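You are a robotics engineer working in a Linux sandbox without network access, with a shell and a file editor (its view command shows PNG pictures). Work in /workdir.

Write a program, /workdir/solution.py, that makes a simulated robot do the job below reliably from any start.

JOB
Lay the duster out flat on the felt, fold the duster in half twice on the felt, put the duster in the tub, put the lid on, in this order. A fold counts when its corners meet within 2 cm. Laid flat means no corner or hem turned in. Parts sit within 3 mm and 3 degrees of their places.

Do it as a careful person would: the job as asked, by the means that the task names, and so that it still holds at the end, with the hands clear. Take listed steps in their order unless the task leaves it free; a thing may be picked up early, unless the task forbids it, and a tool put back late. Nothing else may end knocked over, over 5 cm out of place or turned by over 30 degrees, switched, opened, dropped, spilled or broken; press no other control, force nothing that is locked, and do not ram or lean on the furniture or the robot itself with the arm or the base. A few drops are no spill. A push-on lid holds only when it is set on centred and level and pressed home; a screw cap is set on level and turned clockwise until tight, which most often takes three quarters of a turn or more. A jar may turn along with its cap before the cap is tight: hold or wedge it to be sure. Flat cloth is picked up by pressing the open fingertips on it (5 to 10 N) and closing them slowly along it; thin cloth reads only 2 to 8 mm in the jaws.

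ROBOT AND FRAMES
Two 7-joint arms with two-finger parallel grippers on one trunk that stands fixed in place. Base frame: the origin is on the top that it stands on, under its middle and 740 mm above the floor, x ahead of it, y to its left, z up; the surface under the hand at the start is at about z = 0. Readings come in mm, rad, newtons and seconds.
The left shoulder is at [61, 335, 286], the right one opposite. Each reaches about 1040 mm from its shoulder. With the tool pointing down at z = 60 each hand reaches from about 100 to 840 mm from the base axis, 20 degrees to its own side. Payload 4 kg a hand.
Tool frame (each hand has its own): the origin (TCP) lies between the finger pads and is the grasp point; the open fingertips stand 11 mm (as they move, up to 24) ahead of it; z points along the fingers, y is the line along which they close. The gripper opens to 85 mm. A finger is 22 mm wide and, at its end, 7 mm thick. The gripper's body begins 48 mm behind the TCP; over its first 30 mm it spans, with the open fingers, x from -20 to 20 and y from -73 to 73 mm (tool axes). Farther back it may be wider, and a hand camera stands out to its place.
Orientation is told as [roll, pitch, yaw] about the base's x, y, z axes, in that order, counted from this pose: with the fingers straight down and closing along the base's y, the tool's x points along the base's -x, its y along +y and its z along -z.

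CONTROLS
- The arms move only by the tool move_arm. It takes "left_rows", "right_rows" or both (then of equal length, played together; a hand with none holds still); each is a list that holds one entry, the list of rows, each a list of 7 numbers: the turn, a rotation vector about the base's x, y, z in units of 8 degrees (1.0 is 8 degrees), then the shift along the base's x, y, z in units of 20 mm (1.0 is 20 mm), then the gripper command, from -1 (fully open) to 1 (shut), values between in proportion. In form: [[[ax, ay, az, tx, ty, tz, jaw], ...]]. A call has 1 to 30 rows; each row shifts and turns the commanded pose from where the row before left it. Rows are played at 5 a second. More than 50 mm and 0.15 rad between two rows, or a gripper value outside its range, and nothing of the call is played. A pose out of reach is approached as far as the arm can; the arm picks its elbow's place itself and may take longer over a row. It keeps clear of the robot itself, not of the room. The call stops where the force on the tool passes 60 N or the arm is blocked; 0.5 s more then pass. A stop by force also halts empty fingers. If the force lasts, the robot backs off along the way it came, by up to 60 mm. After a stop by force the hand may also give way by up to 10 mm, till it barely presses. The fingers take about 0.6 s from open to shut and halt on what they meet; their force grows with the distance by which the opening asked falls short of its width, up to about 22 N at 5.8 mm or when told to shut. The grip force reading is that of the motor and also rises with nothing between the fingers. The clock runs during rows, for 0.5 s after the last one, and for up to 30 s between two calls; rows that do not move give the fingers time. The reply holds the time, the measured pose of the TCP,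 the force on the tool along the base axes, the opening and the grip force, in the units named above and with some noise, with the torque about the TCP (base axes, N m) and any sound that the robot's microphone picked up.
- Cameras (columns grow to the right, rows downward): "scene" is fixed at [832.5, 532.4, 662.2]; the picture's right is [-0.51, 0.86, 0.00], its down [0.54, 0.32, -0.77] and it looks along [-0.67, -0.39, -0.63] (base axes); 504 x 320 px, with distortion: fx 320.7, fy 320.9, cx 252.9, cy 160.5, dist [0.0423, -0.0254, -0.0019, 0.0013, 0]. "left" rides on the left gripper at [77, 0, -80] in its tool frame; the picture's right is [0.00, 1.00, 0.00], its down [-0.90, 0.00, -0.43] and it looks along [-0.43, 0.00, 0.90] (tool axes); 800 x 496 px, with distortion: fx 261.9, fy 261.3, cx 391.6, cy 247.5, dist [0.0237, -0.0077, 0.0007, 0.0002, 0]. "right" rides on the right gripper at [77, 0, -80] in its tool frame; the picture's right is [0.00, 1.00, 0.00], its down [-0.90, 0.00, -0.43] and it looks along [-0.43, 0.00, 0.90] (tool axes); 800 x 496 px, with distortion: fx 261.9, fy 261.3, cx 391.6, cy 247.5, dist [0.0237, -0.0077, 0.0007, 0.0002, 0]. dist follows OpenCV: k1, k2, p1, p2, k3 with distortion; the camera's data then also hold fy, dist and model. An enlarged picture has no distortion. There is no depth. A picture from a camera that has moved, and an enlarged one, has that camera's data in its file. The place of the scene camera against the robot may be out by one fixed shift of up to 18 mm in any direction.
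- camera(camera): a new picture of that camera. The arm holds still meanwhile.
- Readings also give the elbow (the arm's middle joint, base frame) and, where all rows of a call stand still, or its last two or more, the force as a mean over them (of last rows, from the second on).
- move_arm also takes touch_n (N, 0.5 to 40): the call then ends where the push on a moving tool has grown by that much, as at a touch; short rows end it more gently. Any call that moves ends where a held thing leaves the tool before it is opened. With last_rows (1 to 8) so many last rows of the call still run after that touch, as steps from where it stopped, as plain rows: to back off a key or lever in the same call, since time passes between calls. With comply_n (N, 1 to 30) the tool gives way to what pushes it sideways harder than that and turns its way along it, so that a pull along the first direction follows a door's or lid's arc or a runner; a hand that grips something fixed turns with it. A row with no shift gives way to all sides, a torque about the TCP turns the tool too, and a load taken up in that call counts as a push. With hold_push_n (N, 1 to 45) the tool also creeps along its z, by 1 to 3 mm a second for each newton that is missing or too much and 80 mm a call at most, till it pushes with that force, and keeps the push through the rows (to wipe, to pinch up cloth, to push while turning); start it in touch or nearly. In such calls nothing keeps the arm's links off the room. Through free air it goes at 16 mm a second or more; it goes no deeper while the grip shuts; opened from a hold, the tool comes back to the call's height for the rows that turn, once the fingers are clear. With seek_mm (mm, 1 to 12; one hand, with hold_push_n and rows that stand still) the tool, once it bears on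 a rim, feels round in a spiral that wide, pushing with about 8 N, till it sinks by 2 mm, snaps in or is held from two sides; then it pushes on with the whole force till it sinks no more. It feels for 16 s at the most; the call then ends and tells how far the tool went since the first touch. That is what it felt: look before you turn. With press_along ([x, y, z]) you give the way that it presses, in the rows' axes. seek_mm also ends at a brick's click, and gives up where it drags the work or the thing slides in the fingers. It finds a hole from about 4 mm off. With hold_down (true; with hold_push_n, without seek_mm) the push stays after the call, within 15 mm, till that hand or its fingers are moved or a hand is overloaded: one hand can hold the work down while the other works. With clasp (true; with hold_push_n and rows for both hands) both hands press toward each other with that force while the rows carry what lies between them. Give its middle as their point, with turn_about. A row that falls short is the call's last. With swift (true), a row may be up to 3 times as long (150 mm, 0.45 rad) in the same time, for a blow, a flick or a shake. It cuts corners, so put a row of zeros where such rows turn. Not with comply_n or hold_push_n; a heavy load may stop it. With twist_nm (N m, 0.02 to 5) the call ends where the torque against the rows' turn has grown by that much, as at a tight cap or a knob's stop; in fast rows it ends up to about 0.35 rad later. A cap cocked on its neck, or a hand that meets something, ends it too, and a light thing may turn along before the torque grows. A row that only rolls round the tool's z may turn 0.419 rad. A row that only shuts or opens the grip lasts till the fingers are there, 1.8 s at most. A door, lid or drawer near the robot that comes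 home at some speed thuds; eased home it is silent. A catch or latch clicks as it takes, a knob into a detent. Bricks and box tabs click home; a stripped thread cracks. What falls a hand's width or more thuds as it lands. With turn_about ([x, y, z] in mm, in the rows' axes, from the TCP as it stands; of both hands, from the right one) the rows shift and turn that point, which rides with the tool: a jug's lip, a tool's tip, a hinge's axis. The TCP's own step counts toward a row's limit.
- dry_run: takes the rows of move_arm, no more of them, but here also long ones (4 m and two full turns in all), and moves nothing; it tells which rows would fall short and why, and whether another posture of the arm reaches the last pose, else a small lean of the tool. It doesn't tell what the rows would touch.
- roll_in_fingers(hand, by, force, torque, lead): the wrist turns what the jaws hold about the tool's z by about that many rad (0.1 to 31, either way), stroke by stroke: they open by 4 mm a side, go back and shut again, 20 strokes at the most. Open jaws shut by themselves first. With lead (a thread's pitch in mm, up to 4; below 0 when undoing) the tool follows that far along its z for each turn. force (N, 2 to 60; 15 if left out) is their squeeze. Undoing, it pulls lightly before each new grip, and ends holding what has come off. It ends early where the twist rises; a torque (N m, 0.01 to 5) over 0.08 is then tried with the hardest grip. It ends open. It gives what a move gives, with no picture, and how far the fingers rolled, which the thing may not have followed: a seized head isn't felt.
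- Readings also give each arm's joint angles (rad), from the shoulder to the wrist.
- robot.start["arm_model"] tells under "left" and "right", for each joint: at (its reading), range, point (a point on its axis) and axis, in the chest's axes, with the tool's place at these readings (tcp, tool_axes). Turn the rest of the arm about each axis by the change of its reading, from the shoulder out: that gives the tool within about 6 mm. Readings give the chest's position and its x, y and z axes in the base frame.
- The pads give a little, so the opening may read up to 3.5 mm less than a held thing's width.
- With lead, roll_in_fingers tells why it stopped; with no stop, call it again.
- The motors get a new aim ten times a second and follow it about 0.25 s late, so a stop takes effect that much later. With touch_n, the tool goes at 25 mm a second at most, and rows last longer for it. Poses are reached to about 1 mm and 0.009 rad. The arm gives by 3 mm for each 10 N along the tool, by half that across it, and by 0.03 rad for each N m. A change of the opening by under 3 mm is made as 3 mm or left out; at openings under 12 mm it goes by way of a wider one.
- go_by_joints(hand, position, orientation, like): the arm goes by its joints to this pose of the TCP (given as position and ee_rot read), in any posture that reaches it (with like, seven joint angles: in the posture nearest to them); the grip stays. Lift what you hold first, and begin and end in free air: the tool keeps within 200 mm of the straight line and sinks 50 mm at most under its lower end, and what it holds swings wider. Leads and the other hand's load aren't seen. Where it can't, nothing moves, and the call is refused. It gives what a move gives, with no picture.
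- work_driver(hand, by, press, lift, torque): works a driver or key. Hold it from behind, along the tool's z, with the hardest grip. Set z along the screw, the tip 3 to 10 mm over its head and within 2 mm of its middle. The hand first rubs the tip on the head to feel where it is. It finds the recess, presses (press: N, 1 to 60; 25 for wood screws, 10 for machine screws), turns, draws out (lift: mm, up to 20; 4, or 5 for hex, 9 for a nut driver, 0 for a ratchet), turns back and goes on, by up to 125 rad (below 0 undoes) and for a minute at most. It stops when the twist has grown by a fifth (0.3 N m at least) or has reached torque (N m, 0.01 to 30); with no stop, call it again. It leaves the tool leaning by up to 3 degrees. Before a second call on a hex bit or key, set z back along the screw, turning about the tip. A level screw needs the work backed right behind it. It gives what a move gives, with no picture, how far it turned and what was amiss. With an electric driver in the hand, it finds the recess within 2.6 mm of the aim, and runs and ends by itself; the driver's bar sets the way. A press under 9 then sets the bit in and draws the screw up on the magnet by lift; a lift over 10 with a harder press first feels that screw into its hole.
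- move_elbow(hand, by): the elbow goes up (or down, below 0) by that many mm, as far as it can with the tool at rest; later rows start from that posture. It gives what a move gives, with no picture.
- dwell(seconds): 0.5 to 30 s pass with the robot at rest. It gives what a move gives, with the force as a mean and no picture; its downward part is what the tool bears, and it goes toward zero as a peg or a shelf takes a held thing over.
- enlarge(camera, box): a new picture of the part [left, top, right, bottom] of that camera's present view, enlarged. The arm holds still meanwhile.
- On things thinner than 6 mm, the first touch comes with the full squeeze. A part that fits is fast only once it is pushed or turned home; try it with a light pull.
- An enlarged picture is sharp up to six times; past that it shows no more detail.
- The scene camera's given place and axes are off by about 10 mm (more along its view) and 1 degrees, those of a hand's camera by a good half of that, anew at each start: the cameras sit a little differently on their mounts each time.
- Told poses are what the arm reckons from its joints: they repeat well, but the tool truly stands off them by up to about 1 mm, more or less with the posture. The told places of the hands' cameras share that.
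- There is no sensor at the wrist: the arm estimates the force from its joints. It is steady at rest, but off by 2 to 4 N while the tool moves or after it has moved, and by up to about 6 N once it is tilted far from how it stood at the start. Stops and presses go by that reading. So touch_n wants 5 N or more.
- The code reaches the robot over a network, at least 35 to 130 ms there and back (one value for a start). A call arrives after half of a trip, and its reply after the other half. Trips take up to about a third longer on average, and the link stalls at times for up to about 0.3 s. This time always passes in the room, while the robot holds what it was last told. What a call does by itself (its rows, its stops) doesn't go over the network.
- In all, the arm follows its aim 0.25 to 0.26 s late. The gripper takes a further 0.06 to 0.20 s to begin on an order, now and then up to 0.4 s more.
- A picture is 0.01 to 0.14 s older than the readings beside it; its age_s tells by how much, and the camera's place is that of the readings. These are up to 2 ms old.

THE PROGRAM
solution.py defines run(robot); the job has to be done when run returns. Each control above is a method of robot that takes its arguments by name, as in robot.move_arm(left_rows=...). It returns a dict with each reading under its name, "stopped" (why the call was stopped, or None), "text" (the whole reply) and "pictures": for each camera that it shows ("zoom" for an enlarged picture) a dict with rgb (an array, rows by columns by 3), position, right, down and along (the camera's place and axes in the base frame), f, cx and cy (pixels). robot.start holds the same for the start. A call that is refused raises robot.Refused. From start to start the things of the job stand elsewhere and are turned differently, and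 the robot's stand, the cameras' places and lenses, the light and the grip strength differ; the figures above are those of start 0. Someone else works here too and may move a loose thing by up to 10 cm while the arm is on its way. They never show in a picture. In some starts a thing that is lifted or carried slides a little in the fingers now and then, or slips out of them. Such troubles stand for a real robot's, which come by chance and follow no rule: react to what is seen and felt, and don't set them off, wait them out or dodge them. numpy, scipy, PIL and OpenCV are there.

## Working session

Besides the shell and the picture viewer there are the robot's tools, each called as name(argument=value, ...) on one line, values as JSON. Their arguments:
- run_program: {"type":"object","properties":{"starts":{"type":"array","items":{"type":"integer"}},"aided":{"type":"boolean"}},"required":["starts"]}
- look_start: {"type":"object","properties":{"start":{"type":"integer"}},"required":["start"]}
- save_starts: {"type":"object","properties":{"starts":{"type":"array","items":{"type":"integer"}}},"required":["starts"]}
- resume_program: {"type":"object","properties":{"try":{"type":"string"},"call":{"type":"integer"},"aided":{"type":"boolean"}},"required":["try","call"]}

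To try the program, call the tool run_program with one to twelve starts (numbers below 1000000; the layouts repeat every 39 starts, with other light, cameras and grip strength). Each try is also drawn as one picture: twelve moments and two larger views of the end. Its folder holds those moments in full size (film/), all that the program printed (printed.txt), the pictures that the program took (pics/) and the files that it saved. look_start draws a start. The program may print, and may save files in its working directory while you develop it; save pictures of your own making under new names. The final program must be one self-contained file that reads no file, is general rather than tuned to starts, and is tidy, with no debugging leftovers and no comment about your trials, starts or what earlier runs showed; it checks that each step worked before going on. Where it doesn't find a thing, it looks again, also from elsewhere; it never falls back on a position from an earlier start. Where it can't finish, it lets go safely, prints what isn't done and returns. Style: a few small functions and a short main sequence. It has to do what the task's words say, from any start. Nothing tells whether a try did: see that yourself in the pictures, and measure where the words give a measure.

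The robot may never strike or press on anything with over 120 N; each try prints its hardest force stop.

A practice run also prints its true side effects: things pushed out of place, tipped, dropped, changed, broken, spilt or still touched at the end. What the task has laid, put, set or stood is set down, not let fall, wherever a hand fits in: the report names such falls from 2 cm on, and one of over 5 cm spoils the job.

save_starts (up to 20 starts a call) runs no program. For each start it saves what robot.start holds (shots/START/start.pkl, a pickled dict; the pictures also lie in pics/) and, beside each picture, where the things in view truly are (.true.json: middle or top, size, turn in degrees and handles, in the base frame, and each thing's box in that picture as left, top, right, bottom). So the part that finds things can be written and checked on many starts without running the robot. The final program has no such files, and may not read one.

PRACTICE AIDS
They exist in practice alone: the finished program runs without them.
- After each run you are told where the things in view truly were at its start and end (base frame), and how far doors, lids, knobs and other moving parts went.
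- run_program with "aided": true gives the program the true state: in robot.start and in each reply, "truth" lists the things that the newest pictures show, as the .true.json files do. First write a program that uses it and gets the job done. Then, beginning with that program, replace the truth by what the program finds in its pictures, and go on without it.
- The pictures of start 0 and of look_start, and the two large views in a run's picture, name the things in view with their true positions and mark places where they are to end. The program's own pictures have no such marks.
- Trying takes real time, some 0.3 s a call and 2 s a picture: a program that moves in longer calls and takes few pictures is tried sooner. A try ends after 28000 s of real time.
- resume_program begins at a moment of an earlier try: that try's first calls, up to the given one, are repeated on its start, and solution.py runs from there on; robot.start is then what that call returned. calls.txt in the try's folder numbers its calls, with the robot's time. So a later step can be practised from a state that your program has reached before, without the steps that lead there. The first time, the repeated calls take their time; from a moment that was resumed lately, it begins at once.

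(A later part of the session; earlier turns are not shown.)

View /workdir/view/m.png

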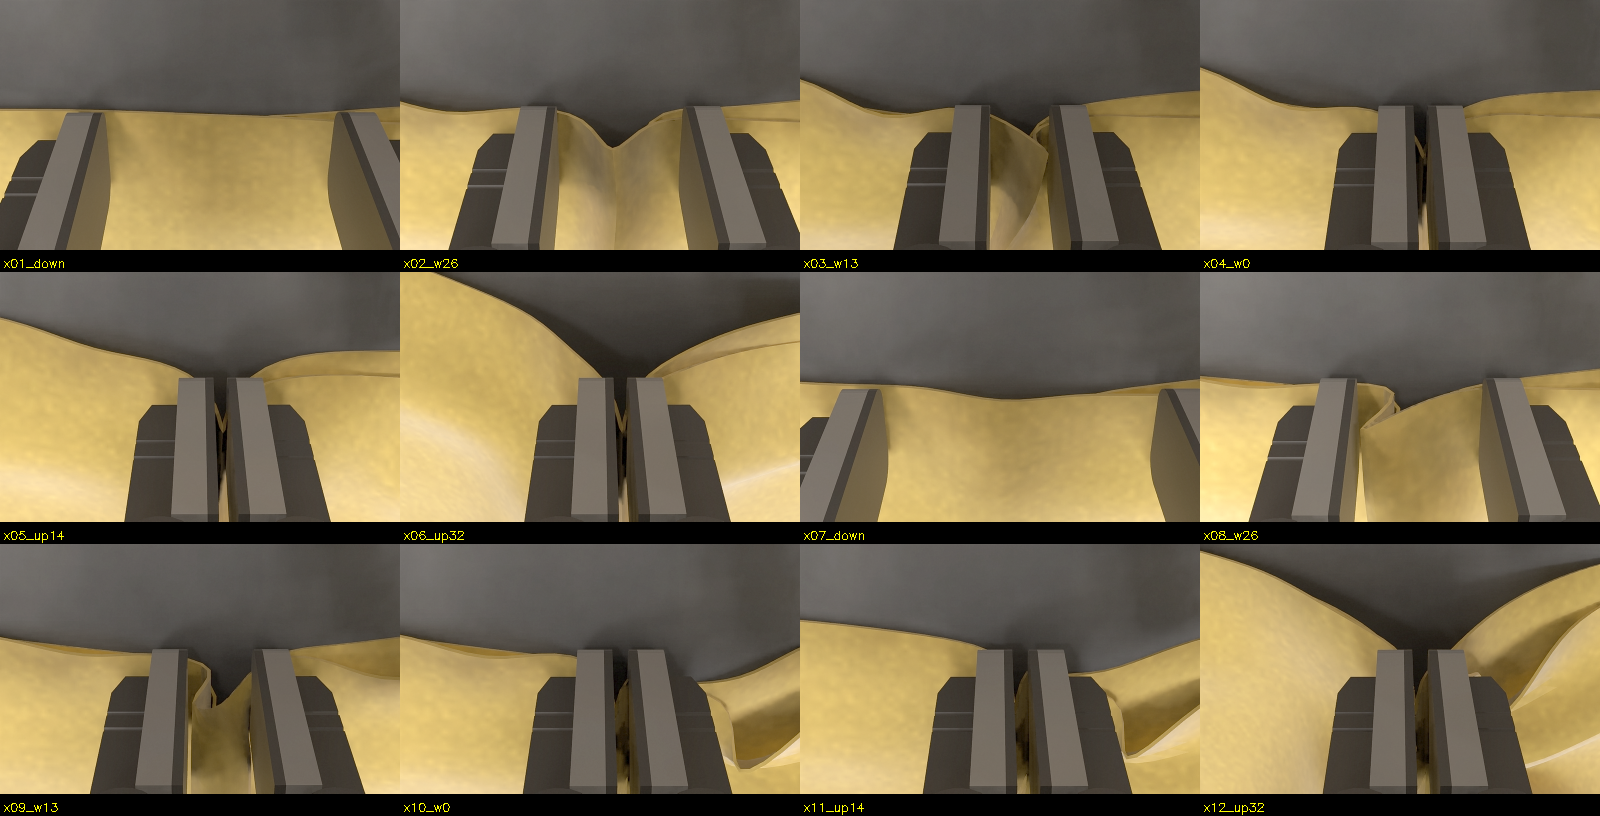

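```bash
cd /workdir; wc -l src/*.py; cat src/f_fold.py
```

```text
   65 src/a_head.py
  202 src/b_vision.py
  201 src/c_motion.py
  228 src/d_bench.py
  400 src/e_cloth.py
  215 src/f_fold.py
  246 src/f_tub.py
  139 src/z_dev.py
 1696 total


# ---------------------------------------------------------------- folding

HALF = DUSTER_SIDE / 2
# The hands' ways as (ahead of the folded duster's middle, height)s. Held by a hem, the far half is drawn down backwards
# and the near half is brought forward over it. Held by a crease, both halves are drawn down together.
HEM_LAY = ((154, 276), (84, 235), (-31, 195), (-66, 135), (-72, 88), (-12, 52), (33, 3))
CREASE_LAY = ((-153, 160), (-143, 125), (-78, 100), (-13, 65), (37, 28), (62, 11))
LANDING = ((-14, 42, 0.2), (9, 27, 0.35), (6, 7, 0.3), (6, 3, 0))  # (ahead of the end, height, slant of the fingers)s
HEM_SPAN, RIDGE_WIDTH, NIP_WIDTH = 292, 56, 28
LIN, LZ, LMOVE, HIN = 4, 58, 12, 102


def carried(held, to, turn, z):
    """The hands' poses after they are taken together to that middle and height, and turned about it."""
    spin, level = np.exp(1j * turn), np.mean([pose.z for pose in held.values()])
    return {hand: Pose(to + (pose.at - middle_of(held)) * spin, z + pose.z - level, pose.yaw + turn, pose.lean * spin)
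            for hand, pose in held.items()}


def steady_stances(bench, stops, limit):
    """(cost, first poses) with one sideways lean for each hand that serves at all the stops."""
    cost, leans = 0, {}
    for hand in stops[0]:
        best = limit, 0
        for lean in SIDE_LEAN:
            worst = 40 * lean ** 2
            for pose in (stop[hand] for stop in stops):
                if worst < best[0]:
                    worst = max(worst, 40 * lean ** 2 + bench.strain(hand, pose._replace(lean=pose.lean + lean * np.exp(1j * pose.yaw))))
            best = min(best, (worst, lean), key=cost_of)
        cost, leans[hand] = cost + best[0], best[1]
        if cost >= limit:
            return np.inf, None
    leant = [{hand: pose._replace(lean=pose.lean + leans[hand] * np.exp(1j * pose.yaw)) for hand, pose in stop.items()} for stop in stops]
    cost += max(map(crowding, leant))
    return (cost, leant[0]) if cost < limit else (np.inf, None)


def holds_of(grips, splays=(0, 0)):
    """Every way to share two grips out among the hands, which lean apart by these angles."""
    apart = unit(grips[1].at - grips[0].at)
    for hands, sides in product(permutations(HANDS), product((1j, -1j), repeat=2)):
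        yield {hand: Pose(grip.at, 0, wound(hand, grip.at, np.angle(grip.inward * side)), splay * apart)
               for hand, grip, side, splay in zip(hands, grips, sides, splays)}


def fold_path(held, ahead, lay, middle, way):
    """Lifts what is held (3 stops), and lays it down that way so that the folded duster has its middle there."""
    start, (run, top), turn = middle_of(held), lay[0], np.angle(way / ahead)
    rise = [carried(held, start + (middle + way * run - start) * share, turn * share, top * z) for share, z in ((0, 0.55), (0.1, 0.95), (0.55, 1))]
    return rise + [carried(held, middle + way * s, turn, z) for s, z in lay]


def fold_cost(bench, held, ahead, lay, middle, way, limit):
    """(cost, pinching poses) for a fold by this hold."""
    path = fold_path(held, ahead, lay, middle, way)
    effort = abs(np.angle(way / ahead)) / 2 + abs(middle - middle_of(held)) / 400
    cost, poses = steady_stances(bench, [held, path[-1]] + [path[3]] * (lay is CREASE_LAY), limit - effort)
    for stop in (3, 5, 7, 1) if poses and lay is HEM_LAY else ():
        if cost + effort < limit:
            cost = max(cost, stances(bench, fold_path(poses, ahead, lay, middle, way)[stop])[0])
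    return cost + effort, poses


def best_fold(bench, holds, lay, spots):
    """Of (poses, the side that they face)s and spots, the easiest: its pinching poses, side, lay, middle and way."""
    best, limit = None, 2 * OUT
    holds = [(held, ahead) for held, ahead in holds if steady_stances(bench, [held], OUT)[0] < OUT]
    for (spot_cost, middle, way), (held, ahead) in product(spots, holds):
        if spot_cost < limit and along(way, ahead) > -0.1:
            cost, poses = fold_cost(bench, held, ahead, lay, middle, way, min(OUT, limit - spot_cost))
            if cost < min(OUT, limit - spot_cost):
                best, limit = (touching(poses), ahead, lay, middle, way), spot_cost + cost
    if not best:
        raise Hitch('the hands do not reach to fold the duster')
    return best


def fold_spots(bench, width, trail, onward):
    """(cost, middle, way)s on the felt for a folded duster that first touches at the trail; onward(middle, way) costs the next step."""
    spots, shape = [], rectangle(HALF + 30, width + 16)
    for way in bench.felt.axis * np.exp(2j * np.pi * np.arange(12) / 12):
        for middle in grid(bench.felt.at, 105, 52.5, bench.felt.axis).ravel():
            cost = clutter(bench, middle + way * shape, -10) + clutter(bench, middle + way * (np.linspace(-0.5j, 0.5j, 7) * width + trail), 30) / 8
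            if cost < 3:
                spots.append((cost + onward(middle, way), middle, way))
    return sorted(spots, key=cost_of)


def crease_holds(fold, across):
    """The holds across the doubled duster, at its hems and at this point of its folded edge."""
    grips = [Grip(fold - HIN * across, 1j * across), Grip(fold - LIN * across, 1j * across)]
    return list(product(holds_of(grips, (0.3, -0.13)), (1j * across, -1j * across)))


def second_fold_cost(bench, middle, way):
    best = OUT
    for (held, ahead), shift in product(crease_holds(middle - 70 * way, -way), (0, -60)):
        best = min(best, fold_cost(bench, held, ahead, CREASE_LAY, middle + shift * ahead, ahead, best)[0])
    return best


def facing(ring, way):
    """The outline's corners, beginning with the side that faces that way."""
    quad = quad_of(ring)
    return np.roll(quad, -np.argmax(along(quad + np.roll(quad, -1), way)))


def corner_seen(bench, hand, near, inward, reach):
    """Where the hand's own camera sees the duster's corner, lying open near that place."""
    ring = duster_ring([bench.picture(hand)], near, 120, 0.8, bench.felt, bench.tub)
    for corner in corners_of(ring) if ring is not None else ():
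        if abs(corner.at - near) < reach and along(corner.inward, inward) > 0.95 and abs(corner.angle - 1.5) < 0.35 and corner.blunt < 7:
            return corner.at - corner.inward * corner.blunt
    raise Hitch('a corner does not lie open where it should')


def lay_far_half(bench, path, inwards):
    """Hangs the duster and lays its far half, anew while a corner of that tucks under; returns where these corners lie."""
    for tries_left in (2, 1, 0):
        bench.arms.follow(path[:4])
        bench.arms.right_elbows(HANDS)
        bench.arms.follow(path[4:-1], 25)
        try:
            return {hand: corner_seen(bench, hand, path[-1][hand].at - 43 * inward, inward, 70) for hand, inward in inwards.items()}
        except Hitch:
            if not tries_left:
                raise
            path = path[5:2:-1] + path[3:]


def spanning(poses, span):
    return {hand: pose._replace(at=middle_of(poses) + span / 2 * unit(pose.at - middle_of(poses))) for hand, pose in poses.items()}


def fold_once(bench, ring):
    """Takes the flat duster by two corners and lays these on the other two; returns the way to the folded edge."""
    arms, quad, holds = bench.arms, quad_of(ring), []
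    for a, b in zip(quad, np.roll(quad, -1)):
        across = unit(b - a)
        grips = [Grip(a + (11 + 27j) * across, 1j * across), Grip(b + (-11 + 27j) * across, 1j * across)]
        holds += [(held, -1j * across) for held in holds_of(grips)]
    spots = fold_spots(bench, DUSTER_SIDE, 125, lambda *spot: second_fold_cost(bench, *spot))
    poses, ahead, lay, middle, way = best_fold(bench, holds, HEM_LAY, spots)
    inwards = {hand: unit(unit(middle_of(poses) - pose.at) - ahead) for hand, pose in poses.items()}
    hover(bench, poses, [CORNER_WIDTH] * 2, fold_path(poses, ahead, lay, middle, way))
    corners = {hand: corner_seen(bench, hand, min(quad, key=lambda at: abs(at - pose.at)), inwards[hand], 22) for hand, pose in poses.items()}
    pinch(bench, poses, 7, [-ahead * (CORNER_WIDTH / 2 - 2)] * 2)
    held = {hand: pose._replace(at=arms.pose(hand).at) for hand, pose in poses.items()}
    span = abs(held['left'].at - held['right'].at) + max(0, HEM_SPAN - abs(corners['left'] - corners['right']))
    try_hold(bench, HANDS, CORNER_WIDTH)
    path, bench.duster = [stances(bench, stop)[1] for stop in fold_path(spanning(held, span), ahead, lay, middle, way)], middle
    mates = lay_far_half(bench, path, {hand: inward * way / ahead for hand, inward in inwards.items()})
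    spin = unit((mates['left'] - mates['right']) / (corners['left'] - corners['right']))
    landing = [spanning({hand: Pose(mates[hand] + (pose.at - corners[hand] + ahead * s) * spin, z, pose.yaw + np.angle(spin), (pose.lean + ahead * slant) * spin)
                         for hand, pose in held.items()}, span) for s, z, slant in LANDING]
    arms.follow(landing, 15)
    wipe_off(bench, CORNER_WIDTH + 6)
    return -ahead * spin


def pinch_crease(bench, poses):
    pinch(bench, poses, 9)
    return {hand: pose._replace(at=bench.arms.pose(hand).at) for hand, pose in poses.items()}


def shifted(poses, by):
    return {hand: pose._replace(at=pose.at + by) for hand, pose in poses.items()}


def skimming(pose):
    """The pose with the fingertips just over the cloth."""
    return backed_off(pose, 4 + 11 * abs(pose.lean))


def take_ridge(bench, poses):
    """Pinches the folded edge and lifts it, which raises both layers as a ridge between the other hand's fingers."""
    arms, (at_hems, at_fold) = bench.arms, poses
    lifter = pinch_crease(bench, {at_fold: poses[at_fold]})[at_fold]
    held, inward = {at_hems: skimming(poses[at_hems])}, unit(poses[at_hems].at - poses[at_fold].at)
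    arms.follow([held], 20)
    arms.follow([{at_fold: lifter._replace(at=lifter.at + LMOVE * inward, z=LZ)}], 15)
    arms.set_jaws([at_hems], 13)
    held[at_fold] = lifter._replace(z=held[at_hems].z + 6)
    arms.follow([held], 15)
    arms.set_jaws([at_hems], 0)
    if not arms.holds(at_hems):
        raise Hitch('the ridge was missed')
    held[at_fold] = held[at_fold]._replace(at=lifter.at - 2 * inward)
    return held


def fold_again(bench, ring, to_crease):
    """Lifts the doubled duster across its middle and lays it down fourfold; returns the way to the new crease."""
    quad = facing(ring, -to_crease)
    across, hems = 1j * unit(quad[1] - quad[0]), quad[:2].mean()
    spots = fold_spots(bench, HALF + 30, -140, lambda middle, way: stowing_plan(bench, Grip(middle + 52 * way, -way), ROUGH_LEANS)[0])
    poses, *lay = best_fold(bench, crease_holds(hems + across * along(quad[2:].mean() - hems, across), across), CREASE_LAY, spots)
    poses = shifted(poses, -2 * lay[0])
    hover(bench, poses, (RIDGE_WIDTH, NIP_WIDTH), fold_path(poses, *lay), ring)
    path, bench.duster = fold_path(take_ridge(bench, poses), *lay), lay[-2]
    bench.arms.follow(path[:4], 25)
    bench.arms.follow(path[4:], 20)
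    release_crease(bench)
    return lay[-1]


def is_folded(bench, ring, to_crease, width):
    """Whether the duster lies on the felt as a neat oblong; a layer that is askew or short makes another stand out."""
    quad = facing(ring, to_crease)
    local = (ring - quad[:2].mean()) / (1j * unit(quad[1] - quad[0]))
    return (HALF - 22 < local.real.max() < HALF + 10 and width - 20 < np.ptp(local.imag) < width + 14
            and area(ring) > 0.84 * HALF * width and outside(bench.felt, ring).max() < 5)
```

```bash
cd /workdir; cat src/f_tub.py; cat dev/g8.py; cat dev/g3.py
```

```text
# ---------------------------------------------------------------- the tub

TUB_LAY = ((-130, 155), (-115, 125), (-60, 100), (-15, 72), (15, 52), (30, 30), (32, 16))  # (ahead of its middle, height)s
TUB_LEANS = [complex(pitch, roll) for roll in (0, 0.15, -0.15, 0.3, -0.3) for pitch in (0.2, 0.4, 0)]
ROUGH_LEANS = [0.3, 0.2 + 0.25j, 0.2 - 0.25j]
BITE_WIDTH, FOUR_LAYERS = 46, 3
SLEAN, SIN, STF = 0.04, 18, 12


def tub_path(held, ahead, tub, way, lean):
    """Lifts the folded duster by its crease and draws it over the tub's rim and down inside, that way."""
    (hand, pose), top = *held.items(), TUB_LAY[0][1]
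    lay = [Pose(tub.at + way * s, z, pose.yaw + np.angle(way / ahead), way * lean) for s, z in TUB_LAY]
    rise = [between(pose, lay[0], share)._replace(z=z) for share, z in ((0, top / 2), (0.15, top), (0.6, top))]
    return [{hand: stop} for stop in rise + lay]


def stowing_plan(bench, grip, leans):
    """(cost, pinching pose, way, lean) for the easiest way to take the duster to the tub by this grip."""
    best = 2 * OUT, None, 0, 0
    for hand, side in product(HANDS, (1j, -1j)):
        yaw = wound(hand, grip.at, np.angle(grip.inward * side))
        pinch_cost, pose = bench.stance(hand, Pose(grip.at, 0, yaw, SLEAN * grip.inward), SIDE_LEAN * np.exp(1j * yaw))
        for way, lean in product(bench.tub.axis * QUARTERS, leans):
            cost = pinch_cost + 30 * abs(pose.lean - SLEAN * grip.inward) ** 2 + 25 * lean.imag ** 2 + 3 * (lean.real - 0.25) ** 2
            cost += abs(np.angle(-way / grip.inward)) / 2 + abs(bench.tub.at - 130 * way - grip.at) / 300
            if cost < best[0]:
                path = tub_path({hand: pose}, -grip.inward, bench.tub, way, lean)
                cost += max(bench.strain(hand, path[k][hand]) for k in (2, 3, -1))
                best = min(best, (cost, {hand: pose}, way, lean), key=cost_of)
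    return best


def stow(bench, ring, to_crease):
    """Takes the crease, which stands up a little with all layers in it, and lays the duster in the tub."""
    arms, quad = bench.arms, facing(ring, to_crease)
    ahead = -1j * unit(quad[1] - quad[0])
    bench.tub = bench.measure(TUB, bench.tub)
    _, poses, way, lean = stowing_plan(bench, Grip(quad[:2].mean() - SIN * ahead, -ahead), TUB_LEANS)
    if not poses:
        raise Hitch('no hand reaches both the duster and the tub')
    (hand, pose), = poses.items()
    hover(bench, poses, [BITE_WIDTH], tub_path(poses, ahead, bench.tub, way, lean), ring)
    touch_down(bench, poses)
    arms.rub({hand: -(BITE_WIDTH / 2 - 4) * ahead}, 0, STF, 6)
    if arms.state[hand + '_opening'] < FOUR_LAYERS:
        raise Hitch('the pinch missed some layers')
    lay_in_tub(bench, {hand: arms.pose(hand)._replace(yaw=pose.yaw, lean=pose.lean)}, ahead, way, lean)


def lay_in_tub(bench, held, ahead, way, lean):
    """Hangs the duster before the tub, looks whether that still stands there, and draws it over the rim and down inside."""
    arms, (hand,) = bench.arms, held
    for _ in range(3):
        path = tub_path(held, ahead, bench.tub, way, lean)
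        arms.follow(path[:4], 25)
        seen = locate(bench.picture(hand), TUB, bench.tub.at, 130)
        if not seen or abs(seen.at - bench.tub.at) < 22:
            break
        held, ahead, bench.tub = arms.poses(held), way, seen
        way = max(seen.axis * QUARTERS, key=lambda quarter: along(quarter, ahead))
    arms.follow(path[4:7], 18)
    if arms.feel(path[7:], 5, 12) and arms.pose(hand).z > 25:
        raise Hitch('the hand met the tub')
    arms.set_jaws([hand], 30)
    arms.follow([raised(arms.poses(held), 70)], 20)


def tub_contents(bench):
    """The outline of the duster if most of it lies in the tub, else None."""
    bench.tub = bench.measure(FULL_TUB, bench.tub)
    ring = duster_ring([bench.view], bench.tub.at, 200, 1.2, bench.felt, None)
    return ring if ring is not None and outside(bench.tub, ring.mean()) < 0 else None


def lies_neatly(bench, ring):
    """Whether the duster lies within the tub's walls, still folded to a square."""
    sides = cv2.minAreaRect(np.float32(np.c_[ring.real, ring.imag]))[1]
    return outside(bench.tub, ring).max() < 0 and HALF - 28 < min(sides) and max(sides) < HALF + 18 and area(ring) > 0.86 * np.prod(sides)


def fetch_out(bench, ring):
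    """Lifts the duster out of the tub and lays it on the felt."""
    middle = bench.tub.at + (ring.mean() - bench.tub.at) * min(1, 25 / abs(ring.mean() - bench.tub.at))
    moves = [(0, Move([Grip(middle, way)], ahead, bench.drape)) for way in bench.tub.axis * QUARTERS[:2] for ahead in QUARTERS]
    move, poses, path = best_move(bench, moves)
    hover(bench, raised(poses, 14), [BITE_WIDTH], path)
    pinch(bench, raised(poses, 14), 8)
    bench.arms.follow(hang(bench, list(poses), move.ahead, move.lay)[1], 25)
    wipe_off(bench, CORNER_WIDTH)


def fold_and_stow(bench):
    """Takes each step only when the pictures show that the one before it worked; else it begins anew."""
    creases, stowed = [], False
    while bench.has_time():
        try:
            ring = tub_contents(bench) if stowed else None
            if ring is not None:
                if len(creases) == 2 and lies_neatly(bench, ring):
                    return
                creases = []
                fetch_out(bench, ring)
            ring, stowed = bench.outline(), False
            if bench.hitches > 2:
                creases = []
            if len(creases) == 2 and is_folded(bench, ring, creases[1], HALF):
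                stowed = True
                stow(bench, ring, creases[1])
            elif creases and is_folded(bench, ring, creases[0], DUSTER_SIDE):
                creases = [creases[0], fold_again(bench, ring, creases[0])]
            else:
                creases = []
                creases = [fold_once(bench, flatten(bench, ring))]
            bench.hitches = 0
        except Hitch:
            set_down(bench)
    raise Hitch('it does not come to lie folded in the tub')


# ---------------------------------------------------------------- the lid

KNOB = 28
ASKEW_LID = LID._replace(top=33)


def sized_up(view, kind, seen):
    """The true place of a lid that was looked for at the kind's height, and its true height, from its apparent size."""
    x, y, z = view.frame(view.mount)[0]
    scale = kind.side / seen.side
    return Square(complex(x, y) + (seen.at - complex(x, y)) * scale, seen.axis, kind.side), z - (z - kind.top) * scale


def find_lid(bench):
    """The lid and the height of its top: on the table, on the tub, or roughly where it leans on something."""
    for attempt in range(6):
        view = bench.look_down(bench.lid.at, 270, bench.lid.axis)
        rough = search([view], ASKEW_LID, bench.lid.at, 130)
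        if rough and abs(rough.at - bench.lid.at) < 35:
            seen = refine([view], ASKEW_LID, rough)
            if seen or attempt > 1:
                return sized_up(view, ASKEW_LID, seen) if seen else (rough, ASKEW_LID.top)
        bench.lid = rough or search(bench.all_views(), ASKEW_LID, bench.felt.at, 550) or bench.tub
    raise Hitch('the lid is not to be seen')


def moved_with(pose, lid, goal, about=0):
    """The hand's pose that puts the lid square on the goal's place, by a turn of about that much."""
    turn = about + np.angle((goal.axis / lid.axis / np.exp(1j * about)) ** 4) / 4
    return Pose(goal.at + (pose.at - lid.at) * np.exp(1j * turn), pose.z, pose.yaw + turn, pose.lean * np.exp(1j * turn))


def lid_plan(bench, lid, top, goal):
    """The hand, its pose at the knob just over the lid's plate, and its turn for taking the lid to the goal."""
    found = []
    for hand, heading, lean, quarter in product(HANDS, np.arange(12) * np.pi / 6, SIDE_LEAN, QUARTERS):
        turn = np.angle(goal.axis * quarter / lid.axis)
        if abs(turn) < 2:
            knob = Pose(lid.at, top + 14 + 11 * abs(lean), wound(hand, lid.at, heading), lean * np.exp(1j * heading))
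            take = backed_off(knob, -12)
            put = moved_with(take, lid, goal, turn)
            strain = max(bench.strain(hand, pose._replace(z=110)) for pose in (take, between(take, put, 0.5), put))
            found.append((strain + 12 * lean ** 2 + abs(turn) / 2, hand, take, turn))
    return min(found, key=cost_of)[1:]


def grip_knob(bench, hand, take, lid, top):
    """Lowers the open fingers round the knob while the lid is seen to stay, and shuts them."""
    arms = bench.arms
    arms.jaws[hand] = 66
    bench.go({hand: backed_off(take, 55)})
    for back in (30, 0):
        seen = locate(bench.picture(hand), LID._replace(top=top), lid.at, 130)
        if not seen or abs(seen.at - lid.at) > (15 if top == ASKEW_LID.top else 5):
            raise Hitch('the lid has been moved')
        arms.feel([{hand: backed_off(take, back)}], 5, 9)
    arms.set_jaws([hand], KNOB + 6)
    arms.set_jaws([hand], 0)
    if abs(arms.state[hand + '_opening'] - KNOB) > 5:
        raise Hitch('the knob was missed')


def lower_lid(bench, hand, goal, top, turn=0):
    """Carries the gripped lid over the goal, squares it by sight, and presses it down; tells if it came to that height."""
    arms, pose = bench.arms, bench.arms.pose(hand)
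    clear = pose._replace(z=max(pose.z + 10, 82))
    arms.follow([{hand: clear}, {hand: moved_with(clear, bench.lid, goal, turn)}], 20)
    pose, view = arms.pose(hand), bench.picture(hand)
    kind = LID._replace(top=pose.z - 3)
    bench.lid, height = sized_up(view, kind, locate(view, kind, pose.at, 30) or goal._replace(side=LID.side))
    home = moved_with(pose, bench.lid, goal)._replace(z=pose.z - height + top)
    arms.follow([{hand: home._replace(z=home.z + 14)}], 15)
    arms.feel([{hand: home._replace(z=home.z - 9)}], 3, 15)
    bench.lid = goal
    if 3.5 < arms.pose(hand).z - home.z < 10 and top > LID.top:
        arms.play({hand: [[0] * 6 + [1]] * 2}, hold_push_n=15, seek_mm=5, press_along=[0, 0, -1])
    return arms.pose(hand).z - home.z < 3.5


def let_go(bench):
    """Sets down what is held, opens the fingers and draws low hands back."""
    arms = bench.arms
    for hand in HANDS:
        if arms.holds(hand) and arms.state[hand + '_contact_force'][2] < 8:
            arms.feel([{hand: arms.pose(hand)._replace(z=6)}], 5, 9)
        if arms.jaws[hand] < 60:
            arms.set_jaws([hand], 60)
        if arms.pose(hand).z < 100:
            arms.play(arms.rows([{hand: backed_off(arms.pose(hand), 50)}], 25, 0.14))


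def put_lid_on(bench):
    """Seats the lid on the tub; where it does not go home it is laid on the felt, and tub and lid are measured anew."""
    aside, seated = Square(bench.middle, bench.felt.axis, LID.side), False
    for _ in range(10):
        try:
            lid, top = find_lid(bench)
            bench.lid = lid
            if seated and abs(top - SEATED_LID.top) < 5 and abs(lid.at - bench.tub.at) < 15:
                return
            seated, goal = False, aside
            if top < 20:
                goal = bench.tub = bench.measure(FULL_TUB, bench.tub)
            hand, take, turn = lid_plan(bench, lid, top, goal)
            grip_knob(bench, hand, take, lid, top)
            seated = goal is not aside and lower_lid(bench, hand, goal, SEATED_LID.top, turn)
            if not seated:
                lower_lid(bench, hand, aside, LID.top, turn if goal is aside else 0)
        except Hitch:
            pass
        let_go(bench)
    raise Hitch('it does not go home')


def run(robot):
    bench = Bench(robot)
    for step, undone in ((survey, 'nothing is done'), (fold_and_stow, 'the duster is not put away and the lid is not on'),
                         (put_lid_on, 'the lid is not on')):
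        try:
            step(bench)
        except (Hitch, robot.Refused) as hitch:
            print(f'Unfinished, {undone}: {hitch}.')
            return let_go(bench)
    print('The duster lies folded in the tub and the lid is on.')
def stage(b,tag,at,z=20,size=330):
    snap(b,tag,at+22-28j,size,z); Q=tc(b); log(tag,[tuple(int(x) for x in q) for q in Q],meet(b.robot),[b.arms.state[h+'_opening'] for h in HANDS],out=True)
_wo2=wipe_off
def wipe_off(b,w):
    _wo2(b,w); stage(b,'free',b.duster,size=400)
_rc2=release_crease
def release_crease(b):
    _rc2(b); stage(b,'free',b.duster)
_tr2=take_ridge
def take_ridge(b,p):
    r=_tr2(b,p); stage(b,'ridge',b.duster); return r
_lt2=lay_in_tub
def lay_in_tub(b,held,*a):
    stage(b,'bite',b.duster,size=260); A=b.arms; f=A.follow; n=[0]
    def follow(*aa,**k):
        f(*aa,**k); n[0]+=1
        if n[0]<3: stage(b,'carry',A.pose(list(held)[0]).at,70,330)
    A.follow=follow
    try: _lt2(b,held,*a)
    finally: del A.follow
    stage(b,'in',b.tub.at,20,300)
def longway(ring,b):
    """the way to the spine or crease, from the true corners"""
    q=quad_of(ring); C=(tc(b)@[1,1j,0]).mean(); ways=[-1j*unit(y-x) for x,y in zip(q,np.roll(q,-1))]
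    return max(ways,key=lambda w:along(ring.mean()-C,w))
FROM,TO=0,3
CREASE=None
def test(spy,b):
    restore(spy,b,0,0); ring=b.outline()
    if FROM==0: way=fold_once(b,ring); ring=b.outline()
    else: way=longway(ring,b) if FROM==1 else CREASE
    if FROM<=1:
        is_folded(b,ring,way,297)
        if TO==1: return
        way=fold_again(b,ring,way); ring=b.outline()
    is_folded(b,ring,way,148.5)
    if TO==2: return
    stow(b,ring,way); ring=tub_contents(b); lies_neatly(b,ring)
CR=1; RZ=4; RW=22; RIN=20; W2=60; SL=0.06; HL=0.04; SF=14; SSH=2; HEDGE=3; TAUT=0
def crease_holds(fold, across):
    grips = [Grip(fold - (WID[0]-HEDGE) * across, 1j * across), Grip(fold - LIN * across, 1j * across)]
    return list(product(holds_of(grips, (HL, -SL)), (1j * across, -1j * across)))
WID=[146]
def touching(p): return p
def fold_again(bench, ring, to_crease):
    A=bench.arms
    quad = facing(ring, -to_crease)
    across, hems = 1j * unit(quad[1] - quad[0]), quad[:2].mean()
    spots = fold_spots(bench, HALF + 30, -140, lambda middle, way: stowing_plan(bench, Grip(middle + 52 * way, -way), ROUGH_LEANS)[0])
    mid=ring[abs(along(ring-hems,1j*across))<26]; d=along(mid-hems,across); lo,hi=d[d<60].mean(),d[d>60].mean(); WID[0]=hi-lo
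    poses, *lay = best_fold(bench, crease_holds(hems+across*hi, across), CREASE_LAY, spots)
    poses=shifted(poses,-SSH*lay[0]); B,S=poses
    hover(bench,poses,(W2,W2),fold_path(poses,*lay),ring)
    pinch(bench,poses,SF,[CR*lay[0]*(W2/2-2)]*2); held={h:p._replace(at=A.pose(h).at) for h,p in poses.items()}
    stage(bench,'pinched',bench.duster,10,230)
    path, bench.duster = fold_path(held, *lay), lay[-2]
    A.follow(path[:4], 25)
    stage(bench,'hang',middle_of(path[3]),100,400)
    A.follow(path[4:], 20)
    stage(bench,'laid',bench.duster)
    release_crease(bench)
    return lay[-1]
def stage(b,tag,at,z=20,size=330):
    snap(b,tag,at+22-28j,size,z); Q=tc(b); log(tag,[tuple(int(x) for x in q) for q in Q],meet(b.robot),[b.arms.state[h+'_opening'] for h in HANDS],out=True)
_wo2=wipe_off
def wipe_off(b,w):
    _wo2(b,w); stage(b,'free',b.duster,size=400)
_rc2=release_crease
def release_crease(b):
    _rc2(b); stage(b,'free',b.duster)
_tr2=take_ridge
def take_ridge(b,p):
    r=_tr2(b,p); stage(b,'ridge',b.duster); return r
_lt2=lay_in_tub
def lay_in_tub(b,held,*a):
    stage(b,'bite',b.duster,size=260); A=b.arms; f=A.follow; n=[0]
    def follow(*aa,**k):
        f(*aa,**k); n[0]+=1
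        if n[0]<3: stage(b,'carry',A.pose(list(held)[0]).at,70,330)
    A.follow=follow
    try: _lt2(b,held,*a)
    finally: del A.follow
    stage(b,'in',b.tub.at,20,300)
def longway(ring,b):
    """the way to the spine or crease, from the true corners"""
    q=quad_of(ring); C=(tc(b)@[1,1j,0]).mean(); ways=[-1j*unit(y-x) for x,y in zip(q,np.roll(q,-1))]
    return max(ways,key=lambda w:along(ring.mean()-C,w))
FROM,TO=0,3
CREASE=None
def test(spy,b):
    restore(spy,b,0,0); ring=b.outline()
    if FROM==0: way=fold_once(b,ring); ring=b.outline()
    else: way=longway(ring,b) if FROM==1 else CREASE
    if FROM<=1:
        is_folded(b,ring,way,297)
        if TO==1: return
        way=fold_again(b,ring,way); ring=b.outline()
    is_folded(b,ring,way,148.5)
    if TO==2: return
    stow(b,ring,way); ring=tub_contents(b); lies_neatly(b,ring)
```

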